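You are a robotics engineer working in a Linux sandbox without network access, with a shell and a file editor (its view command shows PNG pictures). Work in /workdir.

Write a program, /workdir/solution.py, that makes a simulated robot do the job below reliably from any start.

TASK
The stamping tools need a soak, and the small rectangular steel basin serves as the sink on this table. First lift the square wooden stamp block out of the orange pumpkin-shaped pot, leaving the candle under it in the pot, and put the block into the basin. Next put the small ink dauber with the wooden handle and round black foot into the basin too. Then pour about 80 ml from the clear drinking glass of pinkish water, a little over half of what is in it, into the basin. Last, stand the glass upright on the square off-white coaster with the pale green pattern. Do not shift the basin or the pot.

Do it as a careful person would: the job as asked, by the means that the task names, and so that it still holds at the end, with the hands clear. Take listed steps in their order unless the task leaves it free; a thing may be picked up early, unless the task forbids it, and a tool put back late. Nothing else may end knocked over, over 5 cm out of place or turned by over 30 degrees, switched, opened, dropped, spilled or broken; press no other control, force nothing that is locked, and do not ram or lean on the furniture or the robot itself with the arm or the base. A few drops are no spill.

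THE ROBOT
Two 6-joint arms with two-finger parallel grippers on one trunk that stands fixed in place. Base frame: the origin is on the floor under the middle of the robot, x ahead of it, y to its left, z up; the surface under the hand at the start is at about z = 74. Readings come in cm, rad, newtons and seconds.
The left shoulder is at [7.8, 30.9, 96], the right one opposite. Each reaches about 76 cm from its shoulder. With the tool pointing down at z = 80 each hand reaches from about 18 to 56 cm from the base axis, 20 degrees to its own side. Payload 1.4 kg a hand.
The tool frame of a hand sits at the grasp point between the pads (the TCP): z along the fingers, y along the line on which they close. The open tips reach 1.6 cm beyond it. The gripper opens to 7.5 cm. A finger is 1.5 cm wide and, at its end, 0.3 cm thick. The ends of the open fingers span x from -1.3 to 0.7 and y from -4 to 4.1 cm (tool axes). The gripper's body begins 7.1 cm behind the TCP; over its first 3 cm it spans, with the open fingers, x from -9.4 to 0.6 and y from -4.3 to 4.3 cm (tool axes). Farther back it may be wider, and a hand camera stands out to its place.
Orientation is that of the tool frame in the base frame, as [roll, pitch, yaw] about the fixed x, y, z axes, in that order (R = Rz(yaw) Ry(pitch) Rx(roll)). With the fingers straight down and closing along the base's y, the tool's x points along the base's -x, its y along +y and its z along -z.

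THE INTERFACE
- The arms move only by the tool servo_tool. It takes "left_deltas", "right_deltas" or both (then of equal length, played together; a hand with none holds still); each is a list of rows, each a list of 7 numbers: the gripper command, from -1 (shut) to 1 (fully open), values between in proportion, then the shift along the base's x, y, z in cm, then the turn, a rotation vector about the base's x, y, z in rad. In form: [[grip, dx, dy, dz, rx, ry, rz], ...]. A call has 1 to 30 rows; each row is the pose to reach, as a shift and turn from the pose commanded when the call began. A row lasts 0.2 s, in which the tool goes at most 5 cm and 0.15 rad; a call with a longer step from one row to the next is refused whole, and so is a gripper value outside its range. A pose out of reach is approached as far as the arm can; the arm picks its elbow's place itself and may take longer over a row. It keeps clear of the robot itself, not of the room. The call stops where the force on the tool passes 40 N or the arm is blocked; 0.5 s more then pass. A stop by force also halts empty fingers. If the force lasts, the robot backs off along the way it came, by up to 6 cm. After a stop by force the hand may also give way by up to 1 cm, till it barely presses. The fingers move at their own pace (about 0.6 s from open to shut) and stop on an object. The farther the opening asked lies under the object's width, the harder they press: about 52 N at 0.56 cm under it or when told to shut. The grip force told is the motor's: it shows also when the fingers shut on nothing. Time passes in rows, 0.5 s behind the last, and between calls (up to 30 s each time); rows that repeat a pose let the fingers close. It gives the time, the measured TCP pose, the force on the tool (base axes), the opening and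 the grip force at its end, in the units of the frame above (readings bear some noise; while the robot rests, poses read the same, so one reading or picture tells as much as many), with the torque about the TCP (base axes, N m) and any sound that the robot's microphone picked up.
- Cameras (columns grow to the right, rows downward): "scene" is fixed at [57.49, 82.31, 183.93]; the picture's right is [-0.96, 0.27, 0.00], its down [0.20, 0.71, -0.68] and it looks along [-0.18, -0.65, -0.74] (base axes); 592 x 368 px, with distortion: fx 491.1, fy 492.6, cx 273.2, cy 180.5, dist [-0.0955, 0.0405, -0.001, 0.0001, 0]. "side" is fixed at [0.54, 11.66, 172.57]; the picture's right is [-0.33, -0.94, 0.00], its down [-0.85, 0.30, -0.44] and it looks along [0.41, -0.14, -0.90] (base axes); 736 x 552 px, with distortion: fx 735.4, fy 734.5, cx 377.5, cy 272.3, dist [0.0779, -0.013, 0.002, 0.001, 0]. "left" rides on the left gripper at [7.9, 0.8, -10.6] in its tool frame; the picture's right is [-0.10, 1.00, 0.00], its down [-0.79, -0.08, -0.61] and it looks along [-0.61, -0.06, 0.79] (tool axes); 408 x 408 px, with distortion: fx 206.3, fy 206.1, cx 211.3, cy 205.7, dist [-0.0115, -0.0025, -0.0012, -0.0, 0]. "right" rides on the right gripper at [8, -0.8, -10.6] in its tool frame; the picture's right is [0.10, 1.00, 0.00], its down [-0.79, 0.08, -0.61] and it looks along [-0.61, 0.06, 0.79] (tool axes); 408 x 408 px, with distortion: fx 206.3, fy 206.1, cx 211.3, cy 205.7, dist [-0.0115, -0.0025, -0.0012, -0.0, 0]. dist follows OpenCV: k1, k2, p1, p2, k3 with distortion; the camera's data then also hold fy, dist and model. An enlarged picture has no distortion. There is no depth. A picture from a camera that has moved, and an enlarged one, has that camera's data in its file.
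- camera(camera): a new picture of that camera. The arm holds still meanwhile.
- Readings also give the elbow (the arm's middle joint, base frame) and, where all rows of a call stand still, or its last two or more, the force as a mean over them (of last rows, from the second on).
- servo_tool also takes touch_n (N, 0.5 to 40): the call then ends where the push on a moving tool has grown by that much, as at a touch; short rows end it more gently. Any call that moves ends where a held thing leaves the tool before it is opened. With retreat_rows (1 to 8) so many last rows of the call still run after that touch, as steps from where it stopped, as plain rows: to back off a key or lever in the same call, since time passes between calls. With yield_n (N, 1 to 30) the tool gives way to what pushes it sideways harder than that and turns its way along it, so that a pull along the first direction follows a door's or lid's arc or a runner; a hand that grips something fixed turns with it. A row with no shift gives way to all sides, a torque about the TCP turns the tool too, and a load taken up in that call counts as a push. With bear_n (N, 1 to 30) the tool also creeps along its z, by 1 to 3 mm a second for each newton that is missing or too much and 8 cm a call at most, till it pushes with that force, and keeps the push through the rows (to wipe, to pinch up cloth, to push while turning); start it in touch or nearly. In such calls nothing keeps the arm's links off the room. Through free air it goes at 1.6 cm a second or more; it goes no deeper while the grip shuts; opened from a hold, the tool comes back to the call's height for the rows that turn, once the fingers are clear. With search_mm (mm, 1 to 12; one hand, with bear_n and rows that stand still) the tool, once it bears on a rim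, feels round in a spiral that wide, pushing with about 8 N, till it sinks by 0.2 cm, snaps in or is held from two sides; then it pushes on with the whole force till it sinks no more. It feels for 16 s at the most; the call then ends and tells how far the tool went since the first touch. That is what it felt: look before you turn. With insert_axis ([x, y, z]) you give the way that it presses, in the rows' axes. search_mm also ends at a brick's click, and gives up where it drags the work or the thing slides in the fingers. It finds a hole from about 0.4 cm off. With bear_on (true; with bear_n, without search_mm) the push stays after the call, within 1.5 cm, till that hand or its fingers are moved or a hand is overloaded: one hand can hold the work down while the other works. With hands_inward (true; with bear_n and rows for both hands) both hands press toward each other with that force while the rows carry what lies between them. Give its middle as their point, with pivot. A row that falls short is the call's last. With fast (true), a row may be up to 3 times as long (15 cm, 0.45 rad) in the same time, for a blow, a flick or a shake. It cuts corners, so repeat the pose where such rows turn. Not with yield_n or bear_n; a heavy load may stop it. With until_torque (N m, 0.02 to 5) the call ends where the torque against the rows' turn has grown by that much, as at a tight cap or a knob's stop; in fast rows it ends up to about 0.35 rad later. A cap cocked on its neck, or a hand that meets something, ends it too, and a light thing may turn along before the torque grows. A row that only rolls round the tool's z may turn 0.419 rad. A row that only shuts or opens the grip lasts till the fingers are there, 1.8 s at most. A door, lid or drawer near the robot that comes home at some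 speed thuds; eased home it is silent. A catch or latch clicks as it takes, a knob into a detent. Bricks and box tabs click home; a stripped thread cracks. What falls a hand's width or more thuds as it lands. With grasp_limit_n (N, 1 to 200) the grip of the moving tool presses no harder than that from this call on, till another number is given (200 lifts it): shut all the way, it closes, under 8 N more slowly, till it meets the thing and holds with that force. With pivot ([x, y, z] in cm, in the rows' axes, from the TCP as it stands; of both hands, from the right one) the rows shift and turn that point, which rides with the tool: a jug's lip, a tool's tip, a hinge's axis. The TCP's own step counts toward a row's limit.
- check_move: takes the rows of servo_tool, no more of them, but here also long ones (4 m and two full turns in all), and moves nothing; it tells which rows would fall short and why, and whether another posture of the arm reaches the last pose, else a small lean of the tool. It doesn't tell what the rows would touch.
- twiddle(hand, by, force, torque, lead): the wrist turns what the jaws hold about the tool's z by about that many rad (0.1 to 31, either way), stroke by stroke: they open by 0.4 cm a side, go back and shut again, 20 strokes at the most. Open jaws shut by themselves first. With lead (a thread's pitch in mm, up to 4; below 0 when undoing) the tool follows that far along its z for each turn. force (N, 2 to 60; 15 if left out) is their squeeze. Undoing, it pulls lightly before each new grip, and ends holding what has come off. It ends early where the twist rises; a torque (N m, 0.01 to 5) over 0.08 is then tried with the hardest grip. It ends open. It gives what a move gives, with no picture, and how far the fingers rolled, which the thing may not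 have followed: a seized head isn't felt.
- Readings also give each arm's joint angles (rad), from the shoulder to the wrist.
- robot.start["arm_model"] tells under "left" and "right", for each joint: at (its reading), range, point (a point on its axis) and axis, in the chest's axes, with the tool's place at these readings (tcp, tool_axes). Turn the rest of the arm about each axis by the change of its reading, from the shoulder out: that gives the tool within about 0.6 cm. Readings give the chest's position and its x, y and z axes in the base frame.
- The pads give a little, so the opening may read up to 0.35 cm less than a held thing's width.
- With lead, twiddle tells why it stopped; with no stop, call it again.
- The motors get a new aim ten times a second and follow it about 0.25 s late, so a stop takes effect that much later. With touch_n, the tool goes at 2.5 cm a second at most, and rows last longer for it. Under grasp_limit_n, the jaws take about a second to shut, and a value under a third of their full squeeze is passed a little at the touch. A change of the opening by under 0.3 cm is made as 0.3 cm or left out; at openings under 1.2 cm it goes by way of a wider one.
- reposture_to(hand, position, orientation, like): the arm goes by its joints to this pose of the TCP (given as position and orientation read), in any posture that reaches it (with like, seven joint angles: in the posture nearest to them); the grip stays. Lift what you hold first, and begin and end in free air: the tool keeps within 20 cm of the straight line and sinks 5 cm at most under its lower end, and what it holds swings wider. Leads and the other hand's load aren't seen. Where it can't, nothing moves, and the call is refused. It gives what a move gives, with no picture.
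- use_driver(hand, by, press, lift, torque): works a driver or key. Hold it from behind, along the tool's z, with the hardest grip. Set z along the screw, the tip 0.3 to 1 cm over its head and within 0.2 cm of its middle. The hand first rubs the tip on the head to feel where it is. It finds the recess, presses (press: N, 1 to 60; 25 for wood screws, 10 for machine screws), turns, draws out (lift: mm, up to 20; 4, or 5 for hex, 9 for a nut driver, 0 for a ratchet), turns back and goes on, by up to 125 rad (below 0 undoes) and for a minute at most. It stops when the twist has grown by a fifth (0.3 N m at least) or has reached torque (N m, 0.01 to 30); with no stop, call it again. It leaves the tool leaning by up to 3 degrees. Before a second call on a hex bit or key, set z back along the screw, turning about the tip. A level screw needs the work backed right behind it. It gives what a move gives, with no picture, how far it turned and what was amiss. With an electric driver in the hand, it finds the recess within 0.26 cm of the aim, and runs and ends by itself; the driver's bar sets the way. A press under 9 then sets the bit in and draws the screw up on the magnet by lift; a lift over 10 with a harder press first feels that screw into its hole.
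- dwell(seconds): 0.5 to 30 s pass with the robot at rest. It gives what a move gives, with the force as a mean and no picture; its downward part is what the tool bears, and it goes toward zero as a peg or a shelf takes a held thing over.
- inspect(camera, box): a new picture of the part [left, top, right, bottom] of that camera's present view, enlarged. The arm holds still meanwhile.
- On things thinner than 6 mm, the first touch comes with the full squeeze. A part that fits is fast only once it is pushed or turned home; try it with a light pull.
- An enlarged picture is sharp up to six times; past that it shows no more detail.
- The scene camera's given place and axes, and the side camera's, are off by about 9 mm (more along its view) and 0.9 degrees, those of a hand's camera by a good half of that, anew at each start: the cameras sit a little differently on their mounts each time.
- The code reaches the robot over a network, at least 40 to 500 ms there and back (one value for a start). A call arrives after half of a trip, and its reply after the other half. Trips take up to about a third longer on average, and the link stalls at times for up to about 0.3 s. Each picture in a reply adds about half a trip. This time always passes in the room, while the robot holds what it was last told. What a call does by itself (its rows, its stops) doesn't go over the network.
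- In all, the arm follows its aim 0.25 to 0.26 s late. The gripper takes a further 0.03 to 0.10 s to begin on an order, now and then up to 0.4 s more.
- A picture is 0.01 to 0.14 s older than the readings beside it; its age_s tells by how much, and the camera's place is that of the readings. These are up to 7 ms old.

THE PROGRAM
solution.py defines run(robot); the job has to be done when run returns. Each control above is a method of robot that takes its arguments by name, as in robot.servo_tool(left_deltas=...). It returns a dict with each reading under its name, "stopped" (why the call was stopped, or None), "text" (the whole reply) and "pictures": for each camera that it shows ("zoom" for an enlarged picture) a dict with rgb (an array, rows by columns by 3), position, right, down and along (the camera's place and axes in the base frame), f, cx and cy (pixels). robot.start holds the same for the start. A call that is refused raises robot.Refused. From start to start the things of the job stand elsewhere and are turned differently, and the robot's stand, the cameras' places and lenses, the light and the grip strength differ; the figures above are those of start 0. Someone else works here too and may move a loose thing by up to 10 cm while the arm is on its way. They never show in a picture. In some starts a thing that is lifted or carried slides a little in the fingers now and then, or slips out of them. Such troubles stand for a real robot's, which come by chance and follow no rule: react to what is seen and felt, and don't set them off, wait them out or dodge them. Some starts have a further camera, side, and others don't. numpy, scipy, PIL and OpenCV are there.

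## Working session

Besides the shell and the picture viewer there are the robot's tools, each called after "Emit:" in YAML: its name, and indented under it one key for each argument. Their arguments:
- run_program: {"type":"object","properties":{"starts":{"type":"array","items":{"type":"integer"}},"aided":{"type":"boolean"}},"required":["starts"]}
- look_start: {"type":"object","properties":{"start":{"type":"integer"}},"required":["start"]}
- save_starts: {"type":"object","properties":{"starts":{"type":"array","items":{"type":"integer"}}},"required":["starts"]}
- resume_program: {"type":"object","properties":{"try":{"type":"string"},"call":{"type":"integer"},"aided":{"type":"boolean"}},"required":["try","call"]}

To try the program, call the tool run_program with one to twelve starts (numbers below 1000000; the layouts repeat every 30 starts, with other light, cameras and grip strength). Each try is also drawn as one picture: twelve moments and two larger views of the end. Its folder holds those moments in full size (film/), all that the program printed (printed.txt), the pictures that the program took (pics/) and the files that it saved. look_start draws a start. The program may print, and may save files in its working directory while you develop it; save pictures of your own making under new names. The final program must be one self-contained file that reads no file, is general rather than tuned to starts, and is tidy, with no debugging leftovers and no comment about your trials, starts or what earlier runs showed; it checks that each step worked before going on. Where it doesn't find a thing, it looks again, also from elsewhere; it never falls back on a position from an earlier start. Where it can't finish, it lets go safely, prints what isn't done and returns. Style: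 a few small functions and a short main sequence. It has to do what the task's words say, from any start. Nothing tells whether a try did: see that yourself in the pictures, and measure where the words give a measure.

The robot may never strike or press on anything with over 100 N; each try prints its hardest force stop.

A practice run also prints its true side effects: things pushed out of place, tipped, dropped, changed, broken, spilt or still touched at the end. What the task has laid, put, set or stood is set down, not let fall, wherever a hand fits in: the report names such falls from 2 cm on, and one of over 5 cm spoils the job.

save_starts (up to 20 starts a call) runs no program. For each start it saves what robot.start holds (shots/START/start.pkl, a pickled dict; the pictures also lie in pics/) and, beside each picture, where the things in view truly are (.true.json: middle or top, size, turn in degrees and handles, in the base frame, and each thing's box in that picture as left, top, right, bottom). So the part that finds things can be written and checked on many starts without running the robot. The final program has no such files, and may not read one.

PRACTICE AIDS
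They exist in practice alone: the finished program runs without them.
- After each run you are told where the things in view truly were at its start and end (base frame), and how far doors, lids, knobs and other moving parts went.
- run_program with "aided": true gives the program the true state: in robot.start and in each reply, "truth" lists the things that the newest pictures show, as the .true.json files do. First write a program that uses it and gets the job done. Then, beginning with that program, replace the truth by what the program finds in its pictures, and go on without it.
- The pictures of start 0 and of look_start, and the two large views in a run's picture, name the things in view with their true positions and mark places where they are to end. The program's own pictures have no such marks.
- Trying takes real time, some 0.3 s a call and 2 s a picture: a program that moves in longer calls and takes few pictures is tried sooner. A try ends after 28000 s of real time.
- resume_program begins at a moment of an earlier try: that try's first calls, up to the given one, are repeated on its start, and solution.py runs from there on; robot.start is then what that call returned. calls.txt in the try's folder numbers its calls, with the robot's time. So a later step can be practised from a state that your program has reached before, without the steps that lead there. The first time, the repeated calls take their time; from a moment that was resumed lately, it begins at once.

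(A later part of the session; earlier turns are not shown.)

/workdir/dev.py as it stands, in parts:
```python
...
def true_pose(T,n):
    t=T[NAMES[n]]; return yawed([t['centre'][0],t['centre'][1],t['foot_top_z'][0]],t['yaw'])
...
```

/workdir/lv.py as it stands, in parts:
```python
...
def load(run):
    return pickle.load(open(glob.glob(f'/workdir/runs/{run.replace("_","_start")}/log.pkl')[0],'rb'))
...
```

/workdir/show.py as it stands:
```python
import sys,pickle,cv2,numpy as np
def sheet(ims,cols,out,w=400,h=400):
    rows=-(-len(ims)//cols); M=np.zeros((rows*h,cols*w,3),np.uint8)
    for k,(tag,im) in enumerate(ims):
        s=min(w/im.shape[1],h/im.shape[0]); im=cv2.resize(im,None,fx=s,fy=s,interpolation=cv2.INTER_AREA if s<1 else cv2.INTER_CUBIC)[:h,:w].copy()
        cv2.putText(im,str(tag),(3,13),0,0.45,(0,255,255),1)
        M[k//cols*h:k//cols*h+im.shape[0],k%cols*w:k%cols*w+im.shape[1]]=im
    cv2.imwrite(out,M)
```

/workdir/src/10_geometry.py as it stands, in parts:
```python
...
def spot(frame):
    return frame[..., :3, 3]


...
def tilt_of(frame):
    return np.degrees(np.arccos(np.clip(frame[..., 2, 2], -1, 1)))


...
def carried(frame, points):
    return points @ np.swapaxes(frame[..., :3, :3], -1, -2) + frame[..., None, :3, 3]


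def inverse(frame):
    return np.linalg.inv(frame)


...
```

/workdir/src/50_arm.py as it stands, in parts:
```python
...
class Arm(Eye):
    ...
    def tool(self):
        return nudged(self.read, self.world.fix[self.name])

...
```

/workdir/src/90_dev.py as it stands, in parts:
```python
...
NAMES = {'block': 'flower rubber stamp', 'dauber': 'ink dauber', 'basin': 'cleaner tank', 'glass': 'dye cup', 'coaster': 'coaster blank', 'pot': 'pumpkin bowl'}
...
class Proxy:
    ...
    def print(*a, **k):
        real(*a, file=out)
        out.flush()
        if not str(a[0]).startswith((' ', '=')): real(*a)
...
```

Emit:
run_program:
  starts: [2,5,7,8,9,10,11,12]
  aided: true

```text
start 2: the program ran to its end; ended at 204 s after 106 calls; force stops 0; side effects: spilled 5 ml or g; something was spilt; picture: runs/012_start2/film.png
truly, at the start (base frame, cm): flower rubber stamp middle [47.0, 25.0, 82.7], turned 0.0 degrees; cleaner tank middle [59.5, 1.0, 77.0], turned -98.0 degrees; ink dauber middle [41.3, -4.4, 77.5], turned 53.0 degrees; dye cup middle [67.5, -23.8, 78.6], turned 46.0 degrees; coaster blank middle [49.1, -19.7, 74.3], turned -7.0 degrees; pumpkin bowl middle [47.0, 25.0, 79.8], turned 0.0 degrees; pillar candle middle [47.0, 25.0, 78.0], turned 0.0 degrees; stamp set middle [69.8, -22.4, 119.1], turned -90.0 degrees; paper pad middle [49.9, -20.4, 61.6], turned -90.0 degrees
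truly, at the end (base frame, cm): flower rubber stamp middle [60.8, 2.5, 76.3], turned 80.0 degrees; cleaner tank middle [59.5, 1.0, 77.0], turned -98.0 degrees; ink dauber middle [58.1, -2.6, 77.9], turned 50.0 degrees; dye cup middle [68.1, -20.5, 78.6], turned 36.0 degrees; coaster blank middle [49.1, -19.7, 74.3], turned -7.0 degrees; tape runner middle [88.5, -12.0, 88.8], turned -90.0 degrees; tape tub middle [91.5, -14.0, 87.3], turned -90.0 degrees; masking tape roll middle [93.3, -13.7, 88.3], turned -90.0 degrees; magnetic platform middle [87.5, -14.0, 75.1], turned -90.0 degrees; shim pack middle [92.0, -14.0, 80.6], turned -90.0 degrees; stamp set middle [69.8, -22.4, 119.1], turned -90.0 degrees; spacer plate middle [90.0, -14.0, 76.8], turned -89.0 degrees; rubber mat middle [91.5, -14.0, 78.4], turned -91.0 degrees; animal stamps bin middle [83.8, -28.8, 119.8], turned -90.0 degrees; stamp set middle [69.8, -35.2, 119.1], turned -90.0 degrees; stamp set middle [86.8, -22.4, 118.2], turned -90.0 degrees
truly, parts that move: left paper tower top drawer slides from 0 (shut) to 270 (open) mm: 0 at the start, 0 to 0 on the way, 0 at the end; left paper tower fifth drawer slides from 0 (shut) to 270 (open) mm: 0 at the start, 0 to 0 on the way, 0 at the end; right paper tower top drawer slides from 0 (shut) to 270 (open) mm: 0 at the start, 0 to 0 on the way, 0 at the end; right paper tower sixth drawer slides from 0 (shut) to 270 (open) mm: 0 at the start, 0 to 0 on the way, 0 at the end; right paper tower fifth drawer slides from 0 (shut) to 270 (open) mm: 0 at the start, 0 to 0 on the way, 0 at the end
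Not done: the right arm was stopped: stopped in row 6 (right hand): the held thing left the tool; the commanded pose is now the measured one
end clock 204 cpu 45

start 5: the program ran to its end; ended at 207 s after 132 calls; force stops 0; side effects: none; picture: runs/012_start5/film.png
truly, at the start (base frame, cm): flower rubber stamp middle [42.0, 15.0, 82.7], turned 0.0 degrees; cleaner tank middle [50.0, -5.7, 77.0], turned 10.0 degrees; ink dauber middle [44.9, -15.6, 77.5], turned -95.0 degrees; dye cup middle [50.4, -30.1, 78.6], turned 155.0 degrees; coaster blank middle [33.9, -16.7, 74.3], turned 90.0 degrees; stamp set middle [64.8, -32.4, 119.1], turned -90.0 degrees; pumpkin bowl middle [42.0, 15.0, 79.8], turned 0.0 degrees; pillar candle middle [42.0, 15.0, 78.0], turned 0.0 degrees; folder wallet middle [63.8, -6.2, 116.7], turned -90.0 degrees; right paper tower top drawer middle [45.7, -30.3, 61.2], slid to 0.0 (shut 0.0, open 27.0)
truly, at the end (base frame, cm): flower rubber stamp middle [47.6, -7.5, 77.0], turned -36.0 degrees; cleaner tank middle [50.0, -5.7, 77.0], turned 10.0 degrees; ink dauber middle [53.1, -4.4, 77.9], turned -146.0 degrees; dye cup middle [35.3, -16.4, 79.2], turned -137.0 degrees; coaster blank middle [33.9, -16.6, 74.3], turned 90.0 degrees; pumpkin bowl middle [42.0, 15.0, 79.8], turned 0.0 degrees; pillar candle middle [42.0, 15.0, 78.0], turned 0.0 degrees; stamp set middle [64.8, -45.2, 119.1], turned -90.0 degrees; stamp set middle [64.8, -32.4, 119.1], turned -90.0 degrees
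truly, parts that move: right paper tower top drawer slides from 0 (shut) to 270 (open) mm: 0 at the start, 0 to 0 on the way, 0 at the end; left paper tower top drawer slides from 0 (shut) to 270 (open) mm: 0 at the start, 0 to 0 on the way, 0 at the end; left paper tower fifth drawer slides from 0 (shut) to 270 (open) mm: 0 at the start, 0 to 0 on the way, 0 at the end; right paper tower sixth drawer slides from 0 (shut) to 270 (open) mm: 0 at the start, 0 to 0 on the way, 0 at the end; right paper tower fifth drawer slides from 0 (shut) to 270 (open) mm: 0 at the start, 0 to 0 on the way, 0 at the end; stamping platform lid turns from 0 (shut) to 125 (open) degrees: -0 at the start, -0 to -0 on the way, -0 at the end
end clock 207 cpu 47

start 7: the program ran to its end; ended at 227 s after 132 calls; force stops 0; side effects: none; picture: runs/012_start7/film.png
truly, at the start (base frame, cm): flower rubber stamp middle [42.0, 15.0, 82.7], turned 0.0 degrees; cleaner tank middle [52.7, -6.7, 77.0], turned 105.0 degrees; ink dauber middle [41.3, -14.6, 77.5], turned 165.0 degrees; dye cup middle [59.7, -35.2, 78.6], turned 14.0 degrees; coaster blank middle [40.1, -25.5, 74.3], turned -64.0 degrees; pumpkin bowl middle [42.0, 15.0, 79.8], turned 0.0 degrees; pillar candle middle [42.0, 15.0, 78.0], turned 0.0 degrees; stamp set middle [64.8, -32.4, 119.1], turned -90.0 degrees; folder wallet middle [63.8, -6.2, 116.7], turned -90.0 degrees; stamp set middle [64.8, -45.2, 119.1], turned -90.0 degrees; right paper tower top drawer middle [45.7, -30.3, 61.2], slid to 0.0 (shut 0.0, open 27.0)
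truly, at the end (base frame, cm): flower rubber stamp middle [51.6, -2.7, 76.9], turned -14.0 degrees; cleaner tank middle [52.7, -6.7, 77.0], turned 105.0 degrees; ink dauber middle [55.8, -8.0, 76.7], turned -16.0 degrees; dye cup middle [42.1, -24.9, 79.2], turned -39.0 degrees; coaster blank middle [40.2, -25.5, 74.3], turned -64.0 degrees; pumpkin bowl middle [42.0, 15.0, 79.8], turned 0.0 degrees; pillar candle middle [42.0, 15.0, 78.0], turned 0.0 degrees; stamp set middle [64.8, -45.2, 119.1], turned -90.0 degrees; stamp set middle [64.8, -32.4, 119.1], turned -90.0 degrees
truly, parts that move: right paper tower top drawer slides from 0 (shut) to 270 (open) mm: 0 at the start, 0 to 0 on the way, 0 at the end; left paper tower top drawer slides from 0 (shut) to 270 (open) mm: 0 at the start, 0 to 0 on the way, 0 at the end; left paper tower fifth drawer slides from 0 (shut) to 270 (open) mm: 0 at the start, 0 to 0 on the way, 0 at the end; right paper tower sixth drawer slides from 0 (shut) to 270 (open) mm: 0 at the start, 0 to 0 on the way, 0 at the end; right paper tower fifth drawer slides from 0 (shut) to 270 (open) mm: 0 at the start, 0 to 0 on the way, 0 at the end; stamping platform lid turns from 0 (shut) to 125 (open) degrees: -0 at the start, -0 to -0 on the way, -0 at the end
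end clock 226 cpu 48

start 8: the program ran to its end; ended at 215 s after 132 calls; force stops 0; side effects: none; picture: runs/012_start8/film.png
truly, at the start (base frame, cm): flower rubber stamp middle [42.0, 15.0, 82.7], turned 0.0 degrees; cleaner tank middle [58.0, -8.7, 77.0], turned -87.0 degrees; ink dauber middle [46.6, -13.7, 77.5], turned 129.0 degrees; dye cup middle [51.5, -35.8, 78.6], turned 58.0 degrees; coaster blank middle [34.9, -37.4, 74.3], turned 90.0 degrees; pumpkin bowl middle [42.0, 15.0, 79.8], turned 0.0 degrees; pillar candle middle [42.0, 15.0, 78.0], turned 0.0 degrees; stamp set middle [64.8, -32.4, 119.1], turned -90.0 degrees; folder wallet middle [63.8, -6.2, 116.7], turned -90.0 degrees; right paper tower top drawer middle [45.7, -30.3, 61.2], slid to 0.0 (shut 0.0, open 27.0); stamp set middle [64.8, -45.2, 119.1], turned -90.0 degrees; stamp set middle [69.7, 35.4, 121.4], turned -90.0 degrees
truly, at the end (base frame, cm): flower rubber stamp middle [57.1, -7.6, 76.9], turned -5.0 degrees; cleaner tank middle [58.0, -8.7, 77.0], turned -87.0 degrees; ink dauber middle [56.5, -12.6, 77.9], turned 121.0 degrees; dye cup middle [35.6, -38.7, 79.2], turned 18.0 degrees; coaster blank middle [35.0, -37.5, 74.3], turned 90.0 degrees; pumpkin bowl middle [42.0, 15.0, 79.8], turned 0.0 degrees; pillar candle middle [42.0, 15.0, 78.0], turned 0.0 degrees; stamp set middle [64.8, -45.2, 119.1], turned -90.0 degrees
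truly, parts that move: right paper tower top drawer slides from 0 (shut) to 270 (open) mm: 0 at the start, 0 to 0 on the way, 0 at the end; left paper tower top drawer slides from 0 (shut) to 270 (open) mm: 0 at the start, 0 to 0 on the way, 0 at the end; left paper tower fifth drawer slides from 0 (shut) to 270 (open) mm: 0 at the start, 0 to 0 on the way, 0 at the end; right paper tower sixth drawer slides from 0 (shut) to 270 (open) mm: 0 at the start, 0 to 0 on the way, 0 at the end; stamping platform lid turns from 0 (shut) to 125 (open) degrees: -0 at the start, -0 to -0 on the way, -0 at the end; right paper tower fifth drawer slides from 0 (shut) to 270 (open) mm: 0 at the start, 0 to 0 on the way, 0 at the end
end clock 215 cpu 45

start 9: the program ran to its end; ended at 208 s after 133 calls; force stops 0; side effects: none; picture: runs/012_start9/film.png
truly, at the start (base frame, cm): flower rubber stamp middle [42.0, 20.0, 82.7], turned 0.0 degrees; cleaner tank middle [53.1, -5.0, 77.0], turned 68.0 degrees; ink dauber middle [32.3, -11.7, 77.5], turned -14.0 degrees; dye cup middle [56.0, -21.5, 78.6], turned -61.0 degrees; coaster blank middle [37.1, -29.7, 74.3], turned 161.0 degrees; pumpkin bowl middle [42.0, 20.0, 79.8], turned 0.0 degrees; pillar candle middle [42.0, 20.0, 78.0], turned 0.0 degrees; folder wallet middle [63.8, -1.2, 116.7], turned -90.0 degrees; stamp set middle [64.8, -27.4, 119.1], turned -90.0 degrees; right paper tower top drawer middle [45.7, -25.3, 61.2], slid to 0.0 (shut 0.0, open 27.0)
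truly, at the end (base frame, cm): flower rubber stamp middle [51.1, -4.1, 77.0], turned -14.0 degrees; cleaner tank middle [53.1, -5.0, 77.0], turned 68.0 degrees; ink dauber middle [49.6, -8.4, 77.9], turned -5.0 degrees; dye cup middle [38.2, -30.3, 79.2], turned -157.0 degrees; coaster blank middle [37.3, -29.8, 74.3], turned 161.0 degrees; pumpkin bowl middle [42.0, 20.0, 79.8], turned 0.0 degrees; pillar candle middle [42.0, 20.0, 78.0], turned 0.0 degrees; stamp set middle [64.8, -40.2, 119.1], turned -90.0 degrees
truly, parts that move: right paper tower top drawer slides from 0 (shut) to 270 (open) mm: 0 at the start, 0 to 0 on the way, 0 at the end; left paper tower top drawer slides from 0 (shut) to 270 (open) mm: 0 at the start, 0 to 0 on the way, 0 at the end; left paper tower fifth drawer slides from 0 (shut) to 270 (open) mm: 0 at the start, 0 to 0 on the way, 0 at the end; right paper tower sixth drawer slides from 0 (shut) to 270 (open) mm: 0 at the start, 0 to 0 on the way, 0 at the end; stamping platform lid turns from 0 (shut) to 125 (open) degrees: -0 at the start, -0 to -0 on the way, -0 at the end
end clock 208 cpu 47

start 10: the program ran to its end; ended at 87 s after 57 calls; force stops 0; side effects: ink dauber is still touched; picture: runs/012_start10/film.png
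truly, at the start (base frame, cm): flower rubber stamp middle [42.0, 20.0, 82.7], turned 0.0 degrees; cleaner tank middle [45.5, -4.9, 77.0], turned -155.0 degrees; ink dauber middle [38.3, 7.0, 77.5], turned 75.0 degrees; dye cup middle [56.2, -31.7, 78.6], turned 53.0 degrees; coaster blank middle [39.8, -30.0, 74.3], turned -49.0 degrees; pumpkin bowl middle [42.0, 20.0, 79.8], turned 0.0 degrees; pillar candle middle [42.0, 20.0, 78.0], turned 0.0 degrees; stamp set middle [64.8, -27.4, 119.1], turned -90.0 degrees; folder wallet middle [63.8, -1.2, 116.7], turned -90.0 degrees; right paper tower top drawer middle [45.7, -25.3, 61.2], slid to 0.0 (shut 0.0, open 27.0)
truly, at the end (base frame, cm): flower rubber stamp middle [44.1, -5.2, 76.2], turned -62.0 degrees; cleaner tank middle [45.5, -4.9, 77.0], turned -155.0 degrees; ink dauber middle [38.1, 8.1, 77.8], turned 68.0 degrees; dye cup middle [56.2, -31.7, 78.6], turned 53.0 degrees; coaster blank middle [39.8, -30.0, 74.3], turned -49.0 degrees; pumpkin bowl middle [42.0, 20.0, 79.8], turned 0.0 degrees; pillar candle middle [42.0, 20.0, 78.0], turned 0.0 degrees; left paper tower top drawer middle [45.8, 19.3, 60.2], slid to 0.0 (shut 0.0, open 27.0); note block middle [67.8, 7.0, 81.1], turned -90.0 degrees; ribbon spool middle [73.0, 6.5, 76.0], turned -90.0 degrees; right paper tower top drawer middle [45.7, -25.3, 61.2], slid to 0.0 (shut 0.0, open 27.0); ribbon box middle [80.8, 6.5, 82.2], turned -90.0 degrees; ribbon box lid middle [80.8, 6.5, 90.1], turned -90.0 degrees; ribbon spool middle [81.5, 6.5, 75.2], turned -90.0 degrees; folder wallet middle [63.8, -1.2, 116.7], turned -90.0 degrees
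truly, parts that move: right paper tower top drawer slides from 0 (shut) to 270 (open) mm: 0 at the start, 0 to 0 on the way, 0 at the end; left paper tower top drawer slides from 0 (shut) to 270 (open) mm: 0 at the start, 0 to 0 on the way, 0 at the end; left paper tower fifth drawer slides from 0 (shut) to 270 (open) mm: 0 at the start, 0 to 0 on the way, 0 at the end; right paper tower sixth drawer slides from 0 (shut) to 270 (open) mm: 0 at the start, 0 to 0 on the way, 0 at the end; right paper tower fifth drawer slides from 0 (shut) to 270 (open) mm: 0 at the start, 0 to 0 on the way, 0 at the end
Not done: the dauber is not in the fingers
end clock 87 cpu 22

start 11: the program ran to its end; ended at 224 s after 133 calls; force stops 0; side effects: none; picture: runs/012_start11/film.png
truly, at the start (base frame, cm): flower rubber stamp middle [42.0, 20.0, 82.7], turned 0.0 degrees; cleaner tank middle [48.4, 1.4, 77.0], turned 178.0 degrees; ink dauber middle [35.2, -8.6, 77.5], turned 108.0 degrees; dye cup middle [61.7, -11.8, 78.6], turned 104.0 degrees; coaster blank middle [46.8, -13.2, 74.3], turned -135.0 degrees; pumpkin bowl middle [42.0, 20.0, 79.8], turned 0.0 degrees; pillar candle middle [42.0, 20.0, 78.0], turned 0.0 degrees; folder wallet middle [63.8, -1.2, 116.7], turned -90.0 degrees
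truly, at the end (base frame, cm): flower rubber stamp middle [44.1, 0.3, 77.0], turned -1.0 degrees; cleaner tank middle [48.4, 1.4, 77.0], turned 178.0 degrees; ink dauber middle [51.3, 0.2, 77.9], turned 136.0 degrees; dye cup middle [48.1, -13.0, 79.2], turned 120.0 degrees; coaster blank middle [46.8, -13.2, 74.3], turned -135.0 degrees; pumpkin bowl middle [42.0, 20.0, 79.8], turned 0.0 degrees; pillar candle middle [42.0, 20.0, 78.0], turned 0.0 degrees; stamp set middle [64.8, -40.2, 119.1], turned -90.0 degrees; stamp set middle [64.8, -27.4, 119.1], turned -90.0 degrees
truly, parts that move: left paper tower top drawer slides from 0 (shut) to 270 (open) mm: 0 at the start, 0 to 0 on the way, 0 at the end; left paper tower fifth drawer slides from 0 (shut) to 270 (open) mm: 0 at the start, 0 to 0 on the way, 0 at the end; right paper tower top drawer slides from 0 (shut) to 270 (open) mm: 0 at the start, 0 to 0 on the way, 0 at the end; right paper tower sixth drawer slides from 0 (shut) to 270 (open) mm: 0 at the start, 0 to 0 on the way, 0 at the end; right paper tower fifth drawer slides from 0 (shut) to 270 (open) mm: 0 at the start, 0 to 0 on the way, 0 at the end
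end clock 224 cpu 43

start 12: the program ran to its end; ended at 135 s after 88 calls; force stops 0; side effects: bin animals is still touched; picture: runs/012_start12/film.png
truly, at the start (base frame, cm): flower rubber stamp middle [42.0, 25.0, 82.7], turned 0.0 degrees; cleaner tank middle [47.5, 8.2, 77.0], turned -175.0 degrees; ink dauber middle [32.3, 1.3, 77.5], turned -33.0 degrees; dye cup middle [61.2, -25.1, 78.6], turned -145.0 degrees; coaster blank middle [37.9, -27.9, 74.3], turned -167.0 degrees; pumpkin bowl middle [42.0, 25.0, 79.8], turned 0.0 degrees; pillar candle middle [42.0, 25.0, 78.0], turned 0.0 degrees; folder wallet middle [63.8, 3.8, 116.7], turned -90.0 degrees; stamp set middle [64.8, -22.4, 119.1], turned -90.0 degrees
truly, at the end (base frame, cm): flower rubber stamp middle [45.9, 8.2, 76.3], turned -4.0 degrees; cleaner tank middle [47.5, 8.2, 77.0], turned -175.0 degrees; ink dauber middle [51.2, 7.6, 77.9], turned 16.0 degrees; dye cup middle [60.4, -25.5, 78.6], turned -153.0 degrees; coaster blank middle [37.9, -27.9, 74.3], turned -167.0 degrees; tape runner middle [83.5, -12.0, 88.8], turned -90.0 degrees; topper packet middle [74.9, -48.5, 78.2], turned -90.0 degrees; right paper tower top drawer middle [45.7, -20.3, 61.2], slid to 0.0 (shut 0.0, open 27.0); magnetic platform middle [82.5, -14.0, 75.1], turned -90.0 degrees; tape tub middle [86.5, -14.0, 87.3], turned -90.0 degrees; stamp set middle [64.8, -22.4, 119.1], turned -90.0 degrees; spacer plate middle [85.0, -14.0, 76.8], turned -89.0 degrees; stamp set middle [64.8, -35.2, 119.1], turned -90.0 degrees; shim pack middle [87.0, -14.0, 80.6], turned -90.0 degrees; rubber mat middle [86.5, -14.0, 78.4], turned -91.0 degrees; glue bottle middle [82.5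, -48.5, 82.6], turned -90.0 degrees
truly, parts that move: left paper tower top drawer slides from 0 (shut) to 270 (open) mm: 0 at the start, 0 to 0 on the way, 0 at the end; left paper tower fifth drawer slides from 0 (shut) to 270 (open) mm: 0 at the start, 0 to 0 on the way, 0 at the end; right paper tower top drawer slides from 0 (shut) to 270 (open) mm: 0 at the start, 0 to 0 on the way, 0 at the end; right paper tower sixth drawer slides from 0 (shut) to 270 (open) mm: 0 at the start, 0 to 0 on the way, 0 at the end
Not done: the right arm was stopped: stopped in row 6 (right hand): the held thing left the tool; the commanded pose is now the measured one
end clock 134 cpu 38
```

```bash
cd /workdir; for s in 2 12; do echo "--- $s"; grep -v take runs/012_start$s/log.txt | awk '/pick_up glass/{f=1} f' | cut -c1-175 | grep -v "r   \(block\|dauber\|basin\|coaster\|pot\)" | tail -22; done; echo "--- 10"; awk '/pick_up dauber/{f=1} f' runs/012_start10/log.txt | cut -c1-175 | tail -24
```

```text
--- 2
== pick_up glass cpu 38
== approach glass cpu 43
  95 t186 r 11 ( 55.1 -21.7  99.2 h  20 p 38) -> ( 54.9 -21.8  99.0 h  20 p 38) d[-0.23 -0.13 -0.17] w7.44 F[-8. -1. -3.] fix[-0.  -0.5 -0.3 -0.8  1.2  4. ] 
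     96 r   glass   0.38 ( 67.7 -24.0  73.9 y-174 t  1) true( 67.5 -23.8  74.0 y  46 t  0)
     96 r   glass   0.38 ( 67.7 -24.0  73.9 y-174 t  1) true( 67.5 -23.8  74.0 y  46 t  0)
     97 r Z glass   0.54 ( 67.6 -23.9  73.9 y-174 t  1) true( 67.5 -23.8  74.0 y  46 t  0)
  98 t192 r 13 ( 67.2 -20.3  86.2 h  20 p 60) -> ( 67.4 -20.1  86.5 h  20 p 60) d[0.17 0.24 0.26] w7.44 F[-7.  0.  2.] fix[ 0.  -0.8  0.2 -0.4  0.8  4.4] 
     99 r   glass   0.03 ( 68.3 -24.1  74.0 y-173 t  5) true( 67.5 -23.8  74.0 y  46 t  0)
     99 r   glass   0.25 ( 78.9 -18.1  73.8 y-162 t  4) true( 67.5 -23.8  74.0 y  46 t  0)
     100 r Z glass   0.22 ( 76.7 -17.9  74.3 y-161 t  5) true( 67.5 -23.8  74.0 y  46 t  0)
  101 t195 r  2 ( 67.4 -20.1  86.5 h  20 p 60) -> ( 67.4 -20.1  86.5 h  20 p 60) d[ 0.01 -0.02  0.01] w3.56 F[-6.  0.  1.] fix[ 0.  -0.8  0.2 -0.4  0.8  4.4] {'grasp_limit_n':
  102 t197 r  3 ( 67.2 -20.3  84.0 h  20 p 60) -> ( 67.5 -20.2  84.6 h  20 p 60) d[0.32 0.05 0.58] w3.56 F[0. 0. 2.] fix[ 0.  -0.8  0.2 -0.4  0.8  4.4] 
  103 t198 r  3 ( 67.2 -20.3  82.2 h  20 p 60) -> ( 67.2 -20.4  82.1 h  20 p 60) d[ 0.04 -0.06 -0.08] w3.56 F[-1.  0.  2.] fix[ 0.  -0.8  0.2 -0.4  0.8  4.4] 
  104 t200 r  2 ( 67.2 -20.4  82.1 h  20 p 60) -> ( 67.3 -20.4  82.3 h  20 p 60) d[ 0.11 -0.08  0.15] w1.40 F[-1.  0.  3.] fix[ 0.  -0.8  0.2 -0.4  0.8  4.4] {'grasp_limit_n':
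  105 t202 r  6 ( 67.3 -20.4  89.3 h  20 p 60) -> ( 64.6 -20.8  82.9 h  20 p 51) d[-2.78 -0.32 -6.4 ] w1.02 F[ 0. -0. -7.] fix[ 0.  -0.8  0.2 -0.4  0.8  4.4] 
   !! 106 | stopped in row 6 (right hand): the held thing left the tool; the commanded pose is now the measured one
  106 t204 r  6 ( 67.3 -20.4  89.3 h  20 p 60) -> ( 69.5 -20.2  93.3 h  20 p 67) d[2.15 0.28 4.04] w0.00 F[-0.  0.  1.] fix[ 0.  -0.8  0.2 -0.4  0.8  4.4] 
Not done: the right arm was stopped: stopped in row 6 (right hand): the held thing left the tool; the commanded pose is now the measured one
end clock 204 cpu 45
--- 12
== pick_up glass cpu 28
  77 t118 l 13 ( 24.0  40.0 104.0 h  10 p 10) -> ( 24.2  40.0 103.7 h  10 p  9) d[ 0.19 -0.04 -0.3 ] w7.52 F[ 1. -1. -2.] fix[ 0.1  0.3 -0.3  0.4  2.3 -0. ] 
== approach glass cpu 36
  78 t122 r 16 ( 46.2 -24.1  99.2 h -60 p 40) -> ( 46.4 -24.1  99.5 h -58 p 41) d[ 0.19 -0.09  0.27] w7.52 F[-5. -3. -2.] fix[ 0.  -0.3  0.1 -2.3 -0.5  2.5] 
     79 r   glass   0.61 ( 62.7 -25.6  74.6 y 152 t  4) true( 61.2 -25.1  74.0 y-145 t  0)
     79 r   glass   0.61 ( 62.7 -25.6  74.6 y 153 t  4) true( 61.2 -25.1  74.0 y-145 t  0)
     80 r Z glass   0.75 ( 62.7 -25.6  74.7 y 154 t  4) true( 61.2 -25.1  74.0 y-145 t  0)
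  81 t128 r 19 ( 58.5 -27.3  86.2 h -60 p 40) -> ( 58.8 -27.3  86.6 h -60 p 41) d[0.26 0.09 0.41] w7.52 F[-11.  -3.  -1.] fix[-0.2 -0.3 -0.3 -2.1  0.5  2.6] 
     82 r   glass   0.60 ( 61.8 -25.8  73.7 y 139 t  3) true( 61.2 -25.1  74.0 y-145 t  0)
     82 r   glass   0.60 ( 61.8 -25.8  73.7 y 139 t  3) true( 61.2 -25.1  74.0 y-145 t  0)
     83 r Z glass   0.63 ( 61.8 -25.8  73.8 y 139 t  3) true( 61.2 -25.1  74.0 y-145 t  0)
  84 t129 r  2 ( 59.0 -27.0  86.9 h -61 p 41) -> ( 59.0 -27.0  86.9 h -61 p 41) d[-0.07 -0.02 -0.02] w3.60 F[-7. -2. -0.] fix[ 0.1  0.   0.  -2.3  1.3  2. ] {'grasp_limit_n': 
  85 t130 r  4 ( 58.4 -27.4  84.0 h -60 p 40) -> ( 58.1 -27.4  82.8 h -60 p 39) d[-0.29 -0.06 -1.2 ] w3.60 F[ 8.  2. -1.] fix[ 0.1  0.   0.  -2.3  1.3  2. ] 
  86 t131 r  2 ( 58.4 -27.4  82.2 h -60 p 40) -> ( 58.6 -27.4  82.2 h -60 p 40) d[0.14 0.01 0.03] w3.60 F[ 6.  2. -1.] fix[ 0.1  0.   0.  -2.3  1.3  2. ] 
  87 t132 r  2 ( 58.6 -27.4  82.2 h -60 p 40) -> ( 58.7 -27.3  82.2 h -60 p 40) d[ 0.1   0.12 -0.03] w0.56 F[2. 0. 0.] fix[ 0.1  0.   0.  -2.3  1.3  2. ] {'grasp_limit_n': 60}
   !! 88 | stopped in row 6 (right hand): the held thing left the tool; the commanded pose is now the measured one
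  88 t134 r  6 ( 58.7 -27.3  89.2 h -60 p 40) -> ( 58.3 -27.2  88.4 h -60 p 39) d[-0.38  0.02 -0.85] w0.00 F[-0. -0.  1.] fix[ 0.1  0.   0.  -2.3  1.3  2. ] 
Not done: the right arm was stopped: stopped in row 6 (right hand): the held thing left the tool; the commanded pose is now the measured one
end clock 134 cpu 38
--- 10
== pick_up dauber cpu 17
  45 t70 l 24 ( 24.0  40.0 104.0 h  10 p 10) -> ( 24.5  39.8 105.2 h  10 p 11) d[ 0.45 -0.2   1.16] w7.50 F[-1.  1. -1.] fix[-0.1  1.4  0.  -1.5 -0.9  2.5] 
== approach dauber cpu 21
  46 t75 r 21 ( 37.3   5.4  87.5 h  70 p 25) -> ( 37.5   5.2  88.1 h  69 p 26) d[ 0.18 -0.28  0.61] w7.50 F[-2. -4.  0.] fix[ 0.1 -0.5 -0.7 -2.8  5.  -1.5] 
  47 t76 r  2 ( 37.3   5.4  87.5 h  70 p 25) -> ( 37.2   5.5  86.5 h  71 p 24) d[-0.17  0.09 -1.  ] w7.50 F[5. 5. 1.] fix[ 0.1 -0.5 -0.7 -2.8  5.  -1.5] 
     48 r   dauber  0.52 ( 38.4  10.1  74.2 y-103 t  2) true( 38.3   7.0  74.0 y  75 t  0)
     48 r   dauber  0.29 ( 44.6  -1.8  73.1 y-152 t  4) true( 38.3   7.0  74.0 y  75 t  0)
     49 r Z dauber  0.60 ( 38.1   9.0  75.6 y-105 t  3) true( 38.3   7.0  74.0 y  75 t  0)
        take dauber chi 1.3 miss [-0.09  0.53 -1.57]
  50 t79 r 10 ( 38.3   8.3  84.0 h  70 p 25) -> ( 38.4   8.7  85.3 h  70 p 26) d[0.08 0.39 1.29] w7.50 F[-1. -1.  2.] fix[ 0.5 -0.8 -2.1 -3.5  4.7 -1.6] 
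  51 t80 r  1 ( 38.3   8.3  84.0 h  70 p 25) -> ( 38.3   8.2  83.8 h  70 p 25) d[-0.01 -0.02 -0.26] w7.50 F[-5. -4. -0.] fix[ 0.5 -0.8 -2.1 -3.5  4.7 -1.6] 
     52 r   dauber  0.53 ( 38.6   8.4  74.2 y-103 t  2) true( 38.3   7.0  74.0 y  75 t  0)
     52 r   dauber  0.26 ( 38.7   9.0  73.4 y-104 t  3) true( 38.3   7.0  74.0 y  75 t  0)
     53 r Z dauber  0.60 ( 38.5   8.3  74.3 y-104 t  3) true( 38.3   7.0  74.0 y  75 t  0)
        take dauber chi 0.4 miss [-0.32 -0.17 -0.23]
  54 t82 r  2 ( 38.4   8.5  83.7 h  70 p 25) -> ( 38.4   8.5  83.6 h  70 p 25) d[ 0.   -0.01 -0.03] w4.79 F[-2. -1.  1.] fix[ 0.5 -0.5 -2.2 -4.1  4.7 -2. ] {'grasp_limit_n': 2
  55 t83 r  2 ( 38.4   8.2  82.3 h  70 p 25) -> ( 38.3   8.2  82.3 h  70 p 25) d[-0.04 -0.03  0.  ] w4.79 F[3. 4. 1.] fix[ 0.5 -0.5 -2.2 -4.1  4.7 -2. ] 
  56 t84 r  3 ( 38.4   8.2  80.5 h  70 p 25) -> ( 38.4   8.2  80.8 h  70 p 25) d[ 0.07 -0.02  0.25] w4.79 F[-0. -1.  2.] fix[ 0.5 -0.5 -2.2 -4.1  4.7 -2. ] 
   !! 57 | stopped in row 1 (right hand): the held thing left the tool; the commanded pose is now the measured one
  57 t87 r  2 ( 38.4   8.2  80.8 h  70 p 25) -> ( 38.5   8.5  81.0 h  70 p 26) d[0.07 0.29 0.16] w0.00 F[-1. -0. -1.] fix[ 0.5 -0.5 -2.2 -4.1  4.7 -2. ] {'grasp_limit_n': 30}
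Not done: the dauber is not in the fingers
end clock 87 cpu 22
```

```bash
cd /workdir; python lv.py v/a.png 012_10:49,53 012_12:83 012_2:97,99; python - <<'E'
import cv2,glob
from show import sheet
a=cv2.imread('/workdir/v/a.png')
fs=[sorted(glob.glob(f'/workdir/runs/012_start{s}/film/*'))[-1] for s in (12,)]
print(sorted(glob.glob('/workdir/runs/012_start12/film/*')))
E
grep -h "grasp_limit_n': 60" runs/0{09,12}*/log.txt runs/009*/printed.txt | cut -c1-110
```

```text
['/workdir/runs/012_start12/film/00_0s.png', '/workdir/runs/012_start12/film/01_13s.png', '/workdir/runs/012_start12/film/02_23s.png', '/workdir/runs/012_start12/film/03_29s.png', '/workdir/runs/012_start12/film/04_41s.png', '/workdir/runs/012_start12/film/05_53s.png', '/workdir/runs/012_start12/film/06_68s.png', '/workdir/runs/012_start12/film/07_84s.png', '/workdir/runs/012_start12/film/08_96s.png', '/workdir/runs/012_start12/film/09_102s.png', '/workdir/runs/012_start12/film/10_127s.png', '/workdir/runs/012_start12/film/11_135s.png']
  87 t147 r  2 ( 62.1 -15.9  82.1 h -10 p 60) -> ( 62.1 -15.6  82.1 h -10 p 60) d[0.   0.23 0.01] w0.92 F[-2. 
  87 t132 r  2 ( 58.6 -27.4  82.2 h -60 p 40) -> ( 58.7 -27.3  82.2 h -60 p 40) d[ 0.1   0.12 -0.03] w0.56 F[2
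  104 t200 r  2 ( 67.2 -20.4  82.1 h  20 p 60) -> ( 67.3 -20.4  82.3 h  20 p 60) d[ 0.11 -0.08  0.15] w1.40 F[
  88 t138 r  2 ( 50.5 -35.0  82.1 h -10 p 50) -> ( 50.6 -34.9  82.2 h  -9 p 51) d[0.08 0.14 0.02] w0.65 F[-1. 
  87 t152 r  2 ( 56.6 -35.3  82.3 h  70 p 30) -> ( 56.7 -35.4  82.1 h  70 p 30) d[ 0.14 -0.05 -0.23] w0.51 F[2
  88 t145 r  2 ( 53.0 -32.3  82.5 h  -0 p 46) -> ( 53.0 -32.5  82.5 h  -0 p 46) d[ 0.06 -0.13  0.04] w0.57 F[ 
  88 t139 r  2 ( 52.7 -21.1  82.4 h  90 p 35) -> ( 53.0 -21.0  82.6 h  90 p 36) d[0.31 0.1  0.14] w0.54 F[ 0. 
  94 t163 r  2 ( 50.9 -29.9  82.3 h   0 p 40) -> ( 50.9 -29.8  82.3 h   0 p 40) d[ 0.04  0.14 -0.06] w0.61 F[-
  95 t157 r  2 ( 52.7 -28.0  81.9 h  80 p 30) -> ( 52.9 -28.0  82.0 h  80 p 30) d[ 0.28 -0.05  0.09] w0.49 F[-
  93 t147 r  2 ( 50.4 -27.2  82.2 h  -0 p 50) -> ( 50.4 -27.4  82.2 h   0 p 50) d[ 0.01 -0.17 -0.06] w0.70 F[-grep: runs/009*/log.txt: No such file or directory
```

```bash
cd /workdir; python - <<'E'
import cv2,numpy as np
a=cv2.imread('v/a.png'); b=cv2.imread('runs/012_start12/film/11_135s.png'); print(b.shape)
b=cv2.resize(b,(a.shape[1],int(b.shape[0]*a.shape[1]/b.shape[1])))
cv2.imwrite('v/a.png',np.vstack([a,b]))
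E
```

```text
(400, 640, 3)
```

View /workdir/v/a.png

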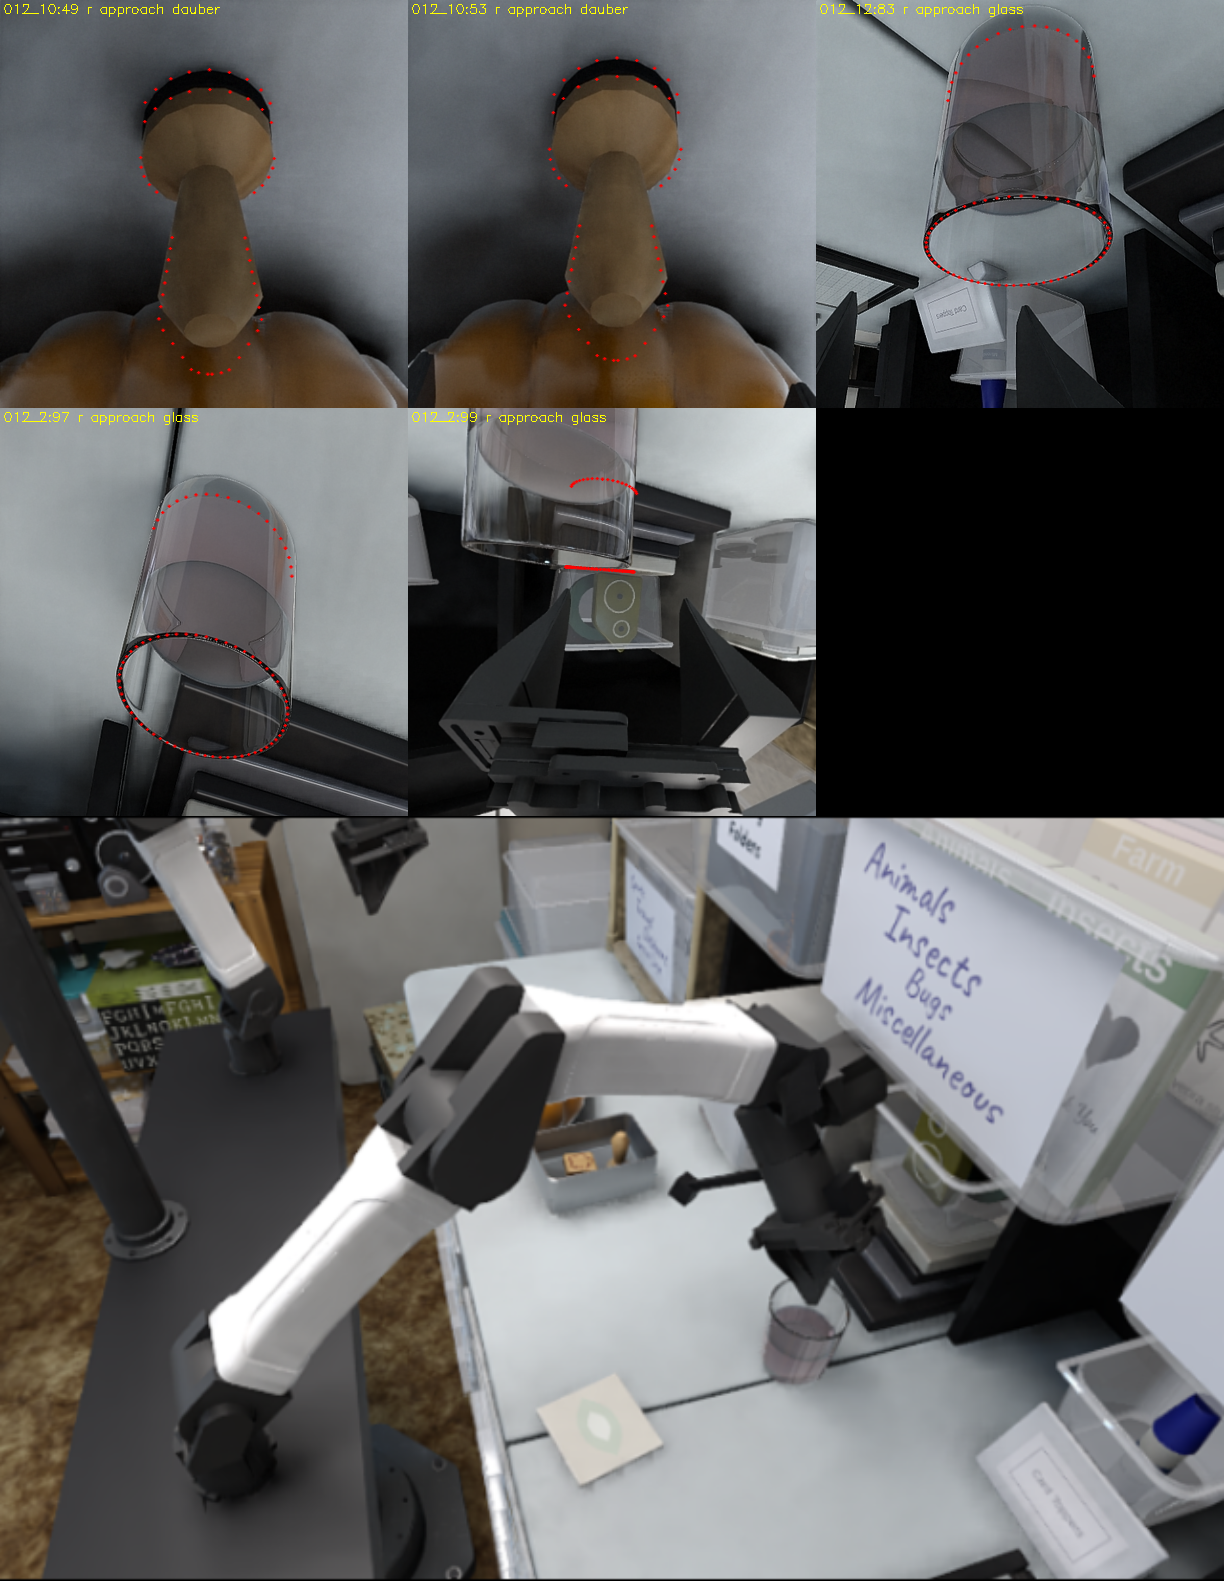

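```bash
cd /workdir; cat > d4.py <<'E'
from lv import *
for r in sys.argv[1:]:
    L=load(r); o=''
    for e in L:
        if e['load'] and e['load'][0]=='glass' and e['picture']['f']<210 and NAMES['glass'] in e['truth']:
            t=e['truth'][NAMES['glass']]; tool=e['camera']@inverse(e['mount']); g=tool@e['load'][1]
            ref='coaster' if e['step'] in('approach coaster',) or o.count('|')>9 else 'basin'
            d=''
            if NAMES[ref] in e['truth']:
                c=carried(g,np.array([[0,0,4.6]]))[0]-spot(e['at'][ref]); d=np.array(t['centre'])-spot(true_pose(e['truth'],ref))-c
            o+='|%d %s %.1f/%.1f w%.2f %s '%(e['n'],ref[0],tilt_of(g),t['tilt'],e['width'],np.round(d,1) if len(d) else '')
            p=np.degrees(np.arccos(-(inverse(e['load'][1]))[2,2]))
    b=[(e['truth'][NAMES['block']]['centre'][2]) for e in L if NAMES['block'] in e['truth']]
    print(r,'pitch %.0f'%p,o,sorted(set(b)))
E
python d4.py 012_{5,7,8,9,11}; python - <<'E'
from lv import *
L=load('012_5'); print(L[-3]['truth'][NAMES['glass']], L[-3]['truth'].get(NAMES['block']), L[5]['truth'][NAMES['basin']])
E
grep -A3 "grasp_limit_n': 60" runs/012_start{11,8,7}/log.txt | cut -c1-140
```

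```text
012_5 pitch 51 |91 b 1.8/7.0 w0.57 [ 0.  -0.3 -0.7] |95 b 21.4/20.0 w0.57 [ 0.4  1.1 -1.6] |99 b 0.0/6.0 w0.57 [ 0.2  0.2 -1.1] |100 b 0.0/6.0 w0.57 [ 0.2  0.2 -1.1] |103 b 17.4/23.0 w0.57 [ 0.3 -0.1 -0.5] |105 b 39.1/44.0 w0.57 [ 0.  -0.2  0.2] |107 b 57.8/63.0 w0.57 [-0.4 -0.5  0.9] |109 b 65.9/70.0 w0.57 [-0.6 -0.6  1.1] |112 b 3.8/9.0 w0.57 [ 0.2  0.3 -1. ] |116 c 22.0/21.0 w0.54 [ 0.4  0.8 -1.7] |119 c 1.9/4.0 w0.54 [ 0.5 -0.1 -0.8] |120 c 1.9/4.0 w0.54 [ 0.5 -0.1 -0.8] |126 c 2.7/5.0 w0.54 [ 0.4 -0.2 -0.4]  [76.2, 76.3, 76.5, 77.0, 82.7, 83.8, 88.3, 93.8]
012_7 pitch 30 |90 b 0.8/1.0 w0.49 [-0.1  0.2 -0.2] |94 b 1.2/0.0 w0.43 [-0.1  0.5 -0.7] |97 b 1.4/1.0 w0.43 [ 0.4  0.7 -1.2] |99 b 0.6/1.0 w0.43 [ 0.5  0.2 -0.7] |102 b 18.5/18.0 w0.43 [ 0.4  0.1 -0.4] |104 b 39.0/38.0 w0.43 [ 0.3  0.  -0.1] |106 b 58.3/57.0 w0.43 [ 0.1 -0.1  0.1] |108 b 65.9/65.0 w0.43 [-0.1 -0.1  0.2] |111 b 1.6/2.0 w0.43 [ 0.6 -0.1 -0.6] |114 c 9.6/7.0 w0.43 [ 0.5  0.2 -0.4] |118 c 0.4/4.0 w0.40 [ 0.5  0.3 -1.1] |120 c 1.1/4.0 w0.40 [ 0.7  0.4 -1. ] |126 c 2.5/7.0 w0.40 [ 0.6  0.3 -0.8]  [75.7, 76.1, 76.2, 76.3, 76.8, 76.9, 82.7, 83.2, 88.6, 91.6]
012_8 pitch 46 |91 b 1.4/1.0 w0.57 [ 0.9  0.3 -0.2] |94 b 3.4/4.0 w0.57 [ 0.5  0.3 -0. ] |97 b 0.8/2.0 w0.57 [ 0.8  0.6 -0.4] |98 b 0.9/2.0 w0.57 [ 0.8  0.6 -0.4] |99 b 1.0/2.0 w0.57 [ 0.8  0.6 -0.4] |102 b 18.7/19.0 w0.57 [ 0.9  0.4 -0.3] |104 b 40.4/41.0 w0.57 [ 1.   0.3 -0.1] |106 b 58.0/58.0 w0.57 [ 1.1  0.1 -0. ] |108 b 65.7/65.0 w0.57 [ 1.3  0.1 -0.1] |111 b 2.1/1.0 w0.57 [ 0.9  0.4 -0.3] |116 c 22.4/21.0 w0.57 [ 0.8  0.9 -0.3] |119 c 1.9/1.0 w0.57 [ 0.3 -1.2 -0.1] |120 c 1.8/1.0 w0.57 [ 0.3 -1.2 -0.1] |126 c 0.4/3.0 w0.57 [ 0.2 -1.   0.1]  [76.0, 76.2, 76.3, 76.4, 76.8, 76.9, 82.7, 83.5, 90.1, 91.6]
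012_9 pitch 36 |91 b 1.2/5.0 w0.54 [ 0.1  0.6 -0.3] |95 b 5.2/3.0 w0.54 [ 0.6  0.1 -0.2] |98 b 1.4/1.0 w0.54 [ 0.6  0.3 -0.3] |99 b 1.3/1.0 w0.54 [ 0.6  0.3 -0.3] |100 b 1.3/1.0 w0.54 [ 0.6  0.2 -0.2] |103 b 18.0/21.0 w0.54 [ 0.6  0.2 -0.5] |105 b 39.7/43.0 w0.54 [ 0.8  0.5 -0.7] |107 b 58.5/62.0 w0.54 [ 1.2  0.8 -0.5] |109 b 65.7/70.0 w0.54 [ 1.3  0.9 -0.3] |112 b 3.8/5.0 w0.54 [ 0.7 -0.  -0.2] |116 c 8.6/9.0 w0.54 [0.2 0.4 0.1] |119 c 1.5/1.0 w0.54 [ 0.5 -0.7 -0.2] |121 c 1.5/1.0 w0.54 [ 0.5 -0.7 -0.2] |127 c 0.8/3.0 w0.54 [ 0.5 -0.6 -0. ]  [76.0, 76.2, 76.3, 76.5, 77.0, 82.7, 83.1, 88.6, 94.0]
012_11 pitch 60 |90 b 1.5/4.0 w0.84 [ 0.1 -0.3 -0.4] |95 b 21.7/20.0 w0.82 [ 0.4 -0.1 -0.2] |99 b 0.0/3.0 w0.82 [ 0.4  0.5 -0.8] |100 b 0.0/3.0 w0.82 [ 0.4  0.5 -0.8] |103 b 17.0/19.0 w0.82 [ 0.5  0.4 -0.8] |105 b 38.6/41.0 w0.82 [ 0.5  0.4 -0.6] |107 b 57.8/60.0 w0.82 [ 0.5  0.6 -0.4] |109 b 66.0/68.0 w0.82 [ 0.5  0.6 -0.4] |112 b 4.0/7.0 w0.82 [ 0.4  0.5 -0.7] |115 c 21.1/19.0 w0.81 [ 0.3  0.  -0.7] |119 c 0.0/3.0 w0.81 [ 0.2  0.1 -0.3] |121 c 0.0/3.0 w0.81 [ 0.3  0.1 -0.3] |127 c 1.9/6.0 w0.81 [ 0.3  0.1 -0.2]  [76.2, 76.3, 76.5, 76.9, 77.0, 82.7, 83.6, 88.5, 88.8]
{'name': 'dye cup', 'centre': [35.1, -16.3, 79.5], 'size': [8.0, 7.8, 9.2], 'yaw': -133.0, 'tilt': 5, 'foot_top_z': [74.4, 84.5]} {'name': 'flower rubber stamp', 'centre': [47.6, -7.5, 77.0], 'size': [4.0, 4.0, 2.4], 'yaw': -36.0, 'tilt': 3, 'foot_top_z': [75.7, 78.4]} {'name': 'cleaner tank', 'centre': [50.0, -5.7, 77.0], 'size': [15.0, 10.0, 6.0], 'yaw': 10.0, 'tilt': 0, 'foot_top_z': [74.0, 80.0]}
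runs/012_start11/log.txt:  87 t147 r  2 ( 62.1 -15.9  82.1 h -10 p 60) -> ( 62.1 -15.6  82.1 h -10 p 60) d[0.   0.23 0.01] w0.92 F[-2. -1.  
runs/012_start11/log.txt-  88 t149 r  6 ( 62.1 -15.6  89.1 h -10 p 60) -> ( 59.8 -16.6  83.8 h  -9 p 53) d[-2.38 -0.99 -5.3 ] w0.85 F[-6. -2
runs/012_start11/log.txt-  89 t151 r  5 ( 62.1 -15.6  89.1 h -10 p 60) -> ( 62.3 -15.8  88.3 h  -9 p 59) d[ 0.11 -0.18 -0.8 ] w0.84 F[ 0. -1
runs/012_start11/log.txt-== check_load  cpu 36
--
runs/012_start8/log.txt:  88 t145 r  2 ( 53.0 -32.3  82.5 h  -0 p 46) -> ( 53.0 -32.5  82.5 h  -0 p 46) d[ 0.06 -0.13  0.04] w0.57 F[ 0. -0.
runs/012_start8/log.txt-  89 t147 r  6 ( 53.0 -32.5  89.5 h  -0 p 46) -> ( 50.9 -32.2  86.2 h  -0 p 40) d[-2.15  0.3  -3.36] w0.57 F[-1. -1.
runs/012_start8/log.txt-  90 t148 r  4 ( 53.0 -32.5  89.5 h  -0 p 46) -> ( 52.9 -32.4  88.9 h  -0 p 45) d[-0.11  0.08 -0.67] w0.57 F[ 1. -0.
runs/012_start8/log.txt-== check_load  cpu 39
--
runs/012_start7/log.txt:  87 t152 r  2 ( 56.6 -35.3  82.3 h  70 p 30) -> ( 56.7 -35.4  82.1 h  70 p 30) d[ 0.14 -0.05 -0.23] w0.51 F[2. 0. 1
runs/012_start7/log.txt-  88 t154 r  6 ( 56.7 -35.4  89.1 h  70 p 30) -> ( 55.3 -35.2  86.4 h  70 p 29) d[-1.37  0.15 -2.66] w0.49 F[-11.   
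runs/012_start7/log.txt-  89 t155 r  3 ( 56.7 -35.4  89.1 h  70 p 30) -> ( 56.7 -35.6  88.9 h  70 p 29) d[ 0.04 -0.27 -0.13] w0.49 F[-2.  0.
runs/012_start7/log.txt-== check_load  cpu 39
```

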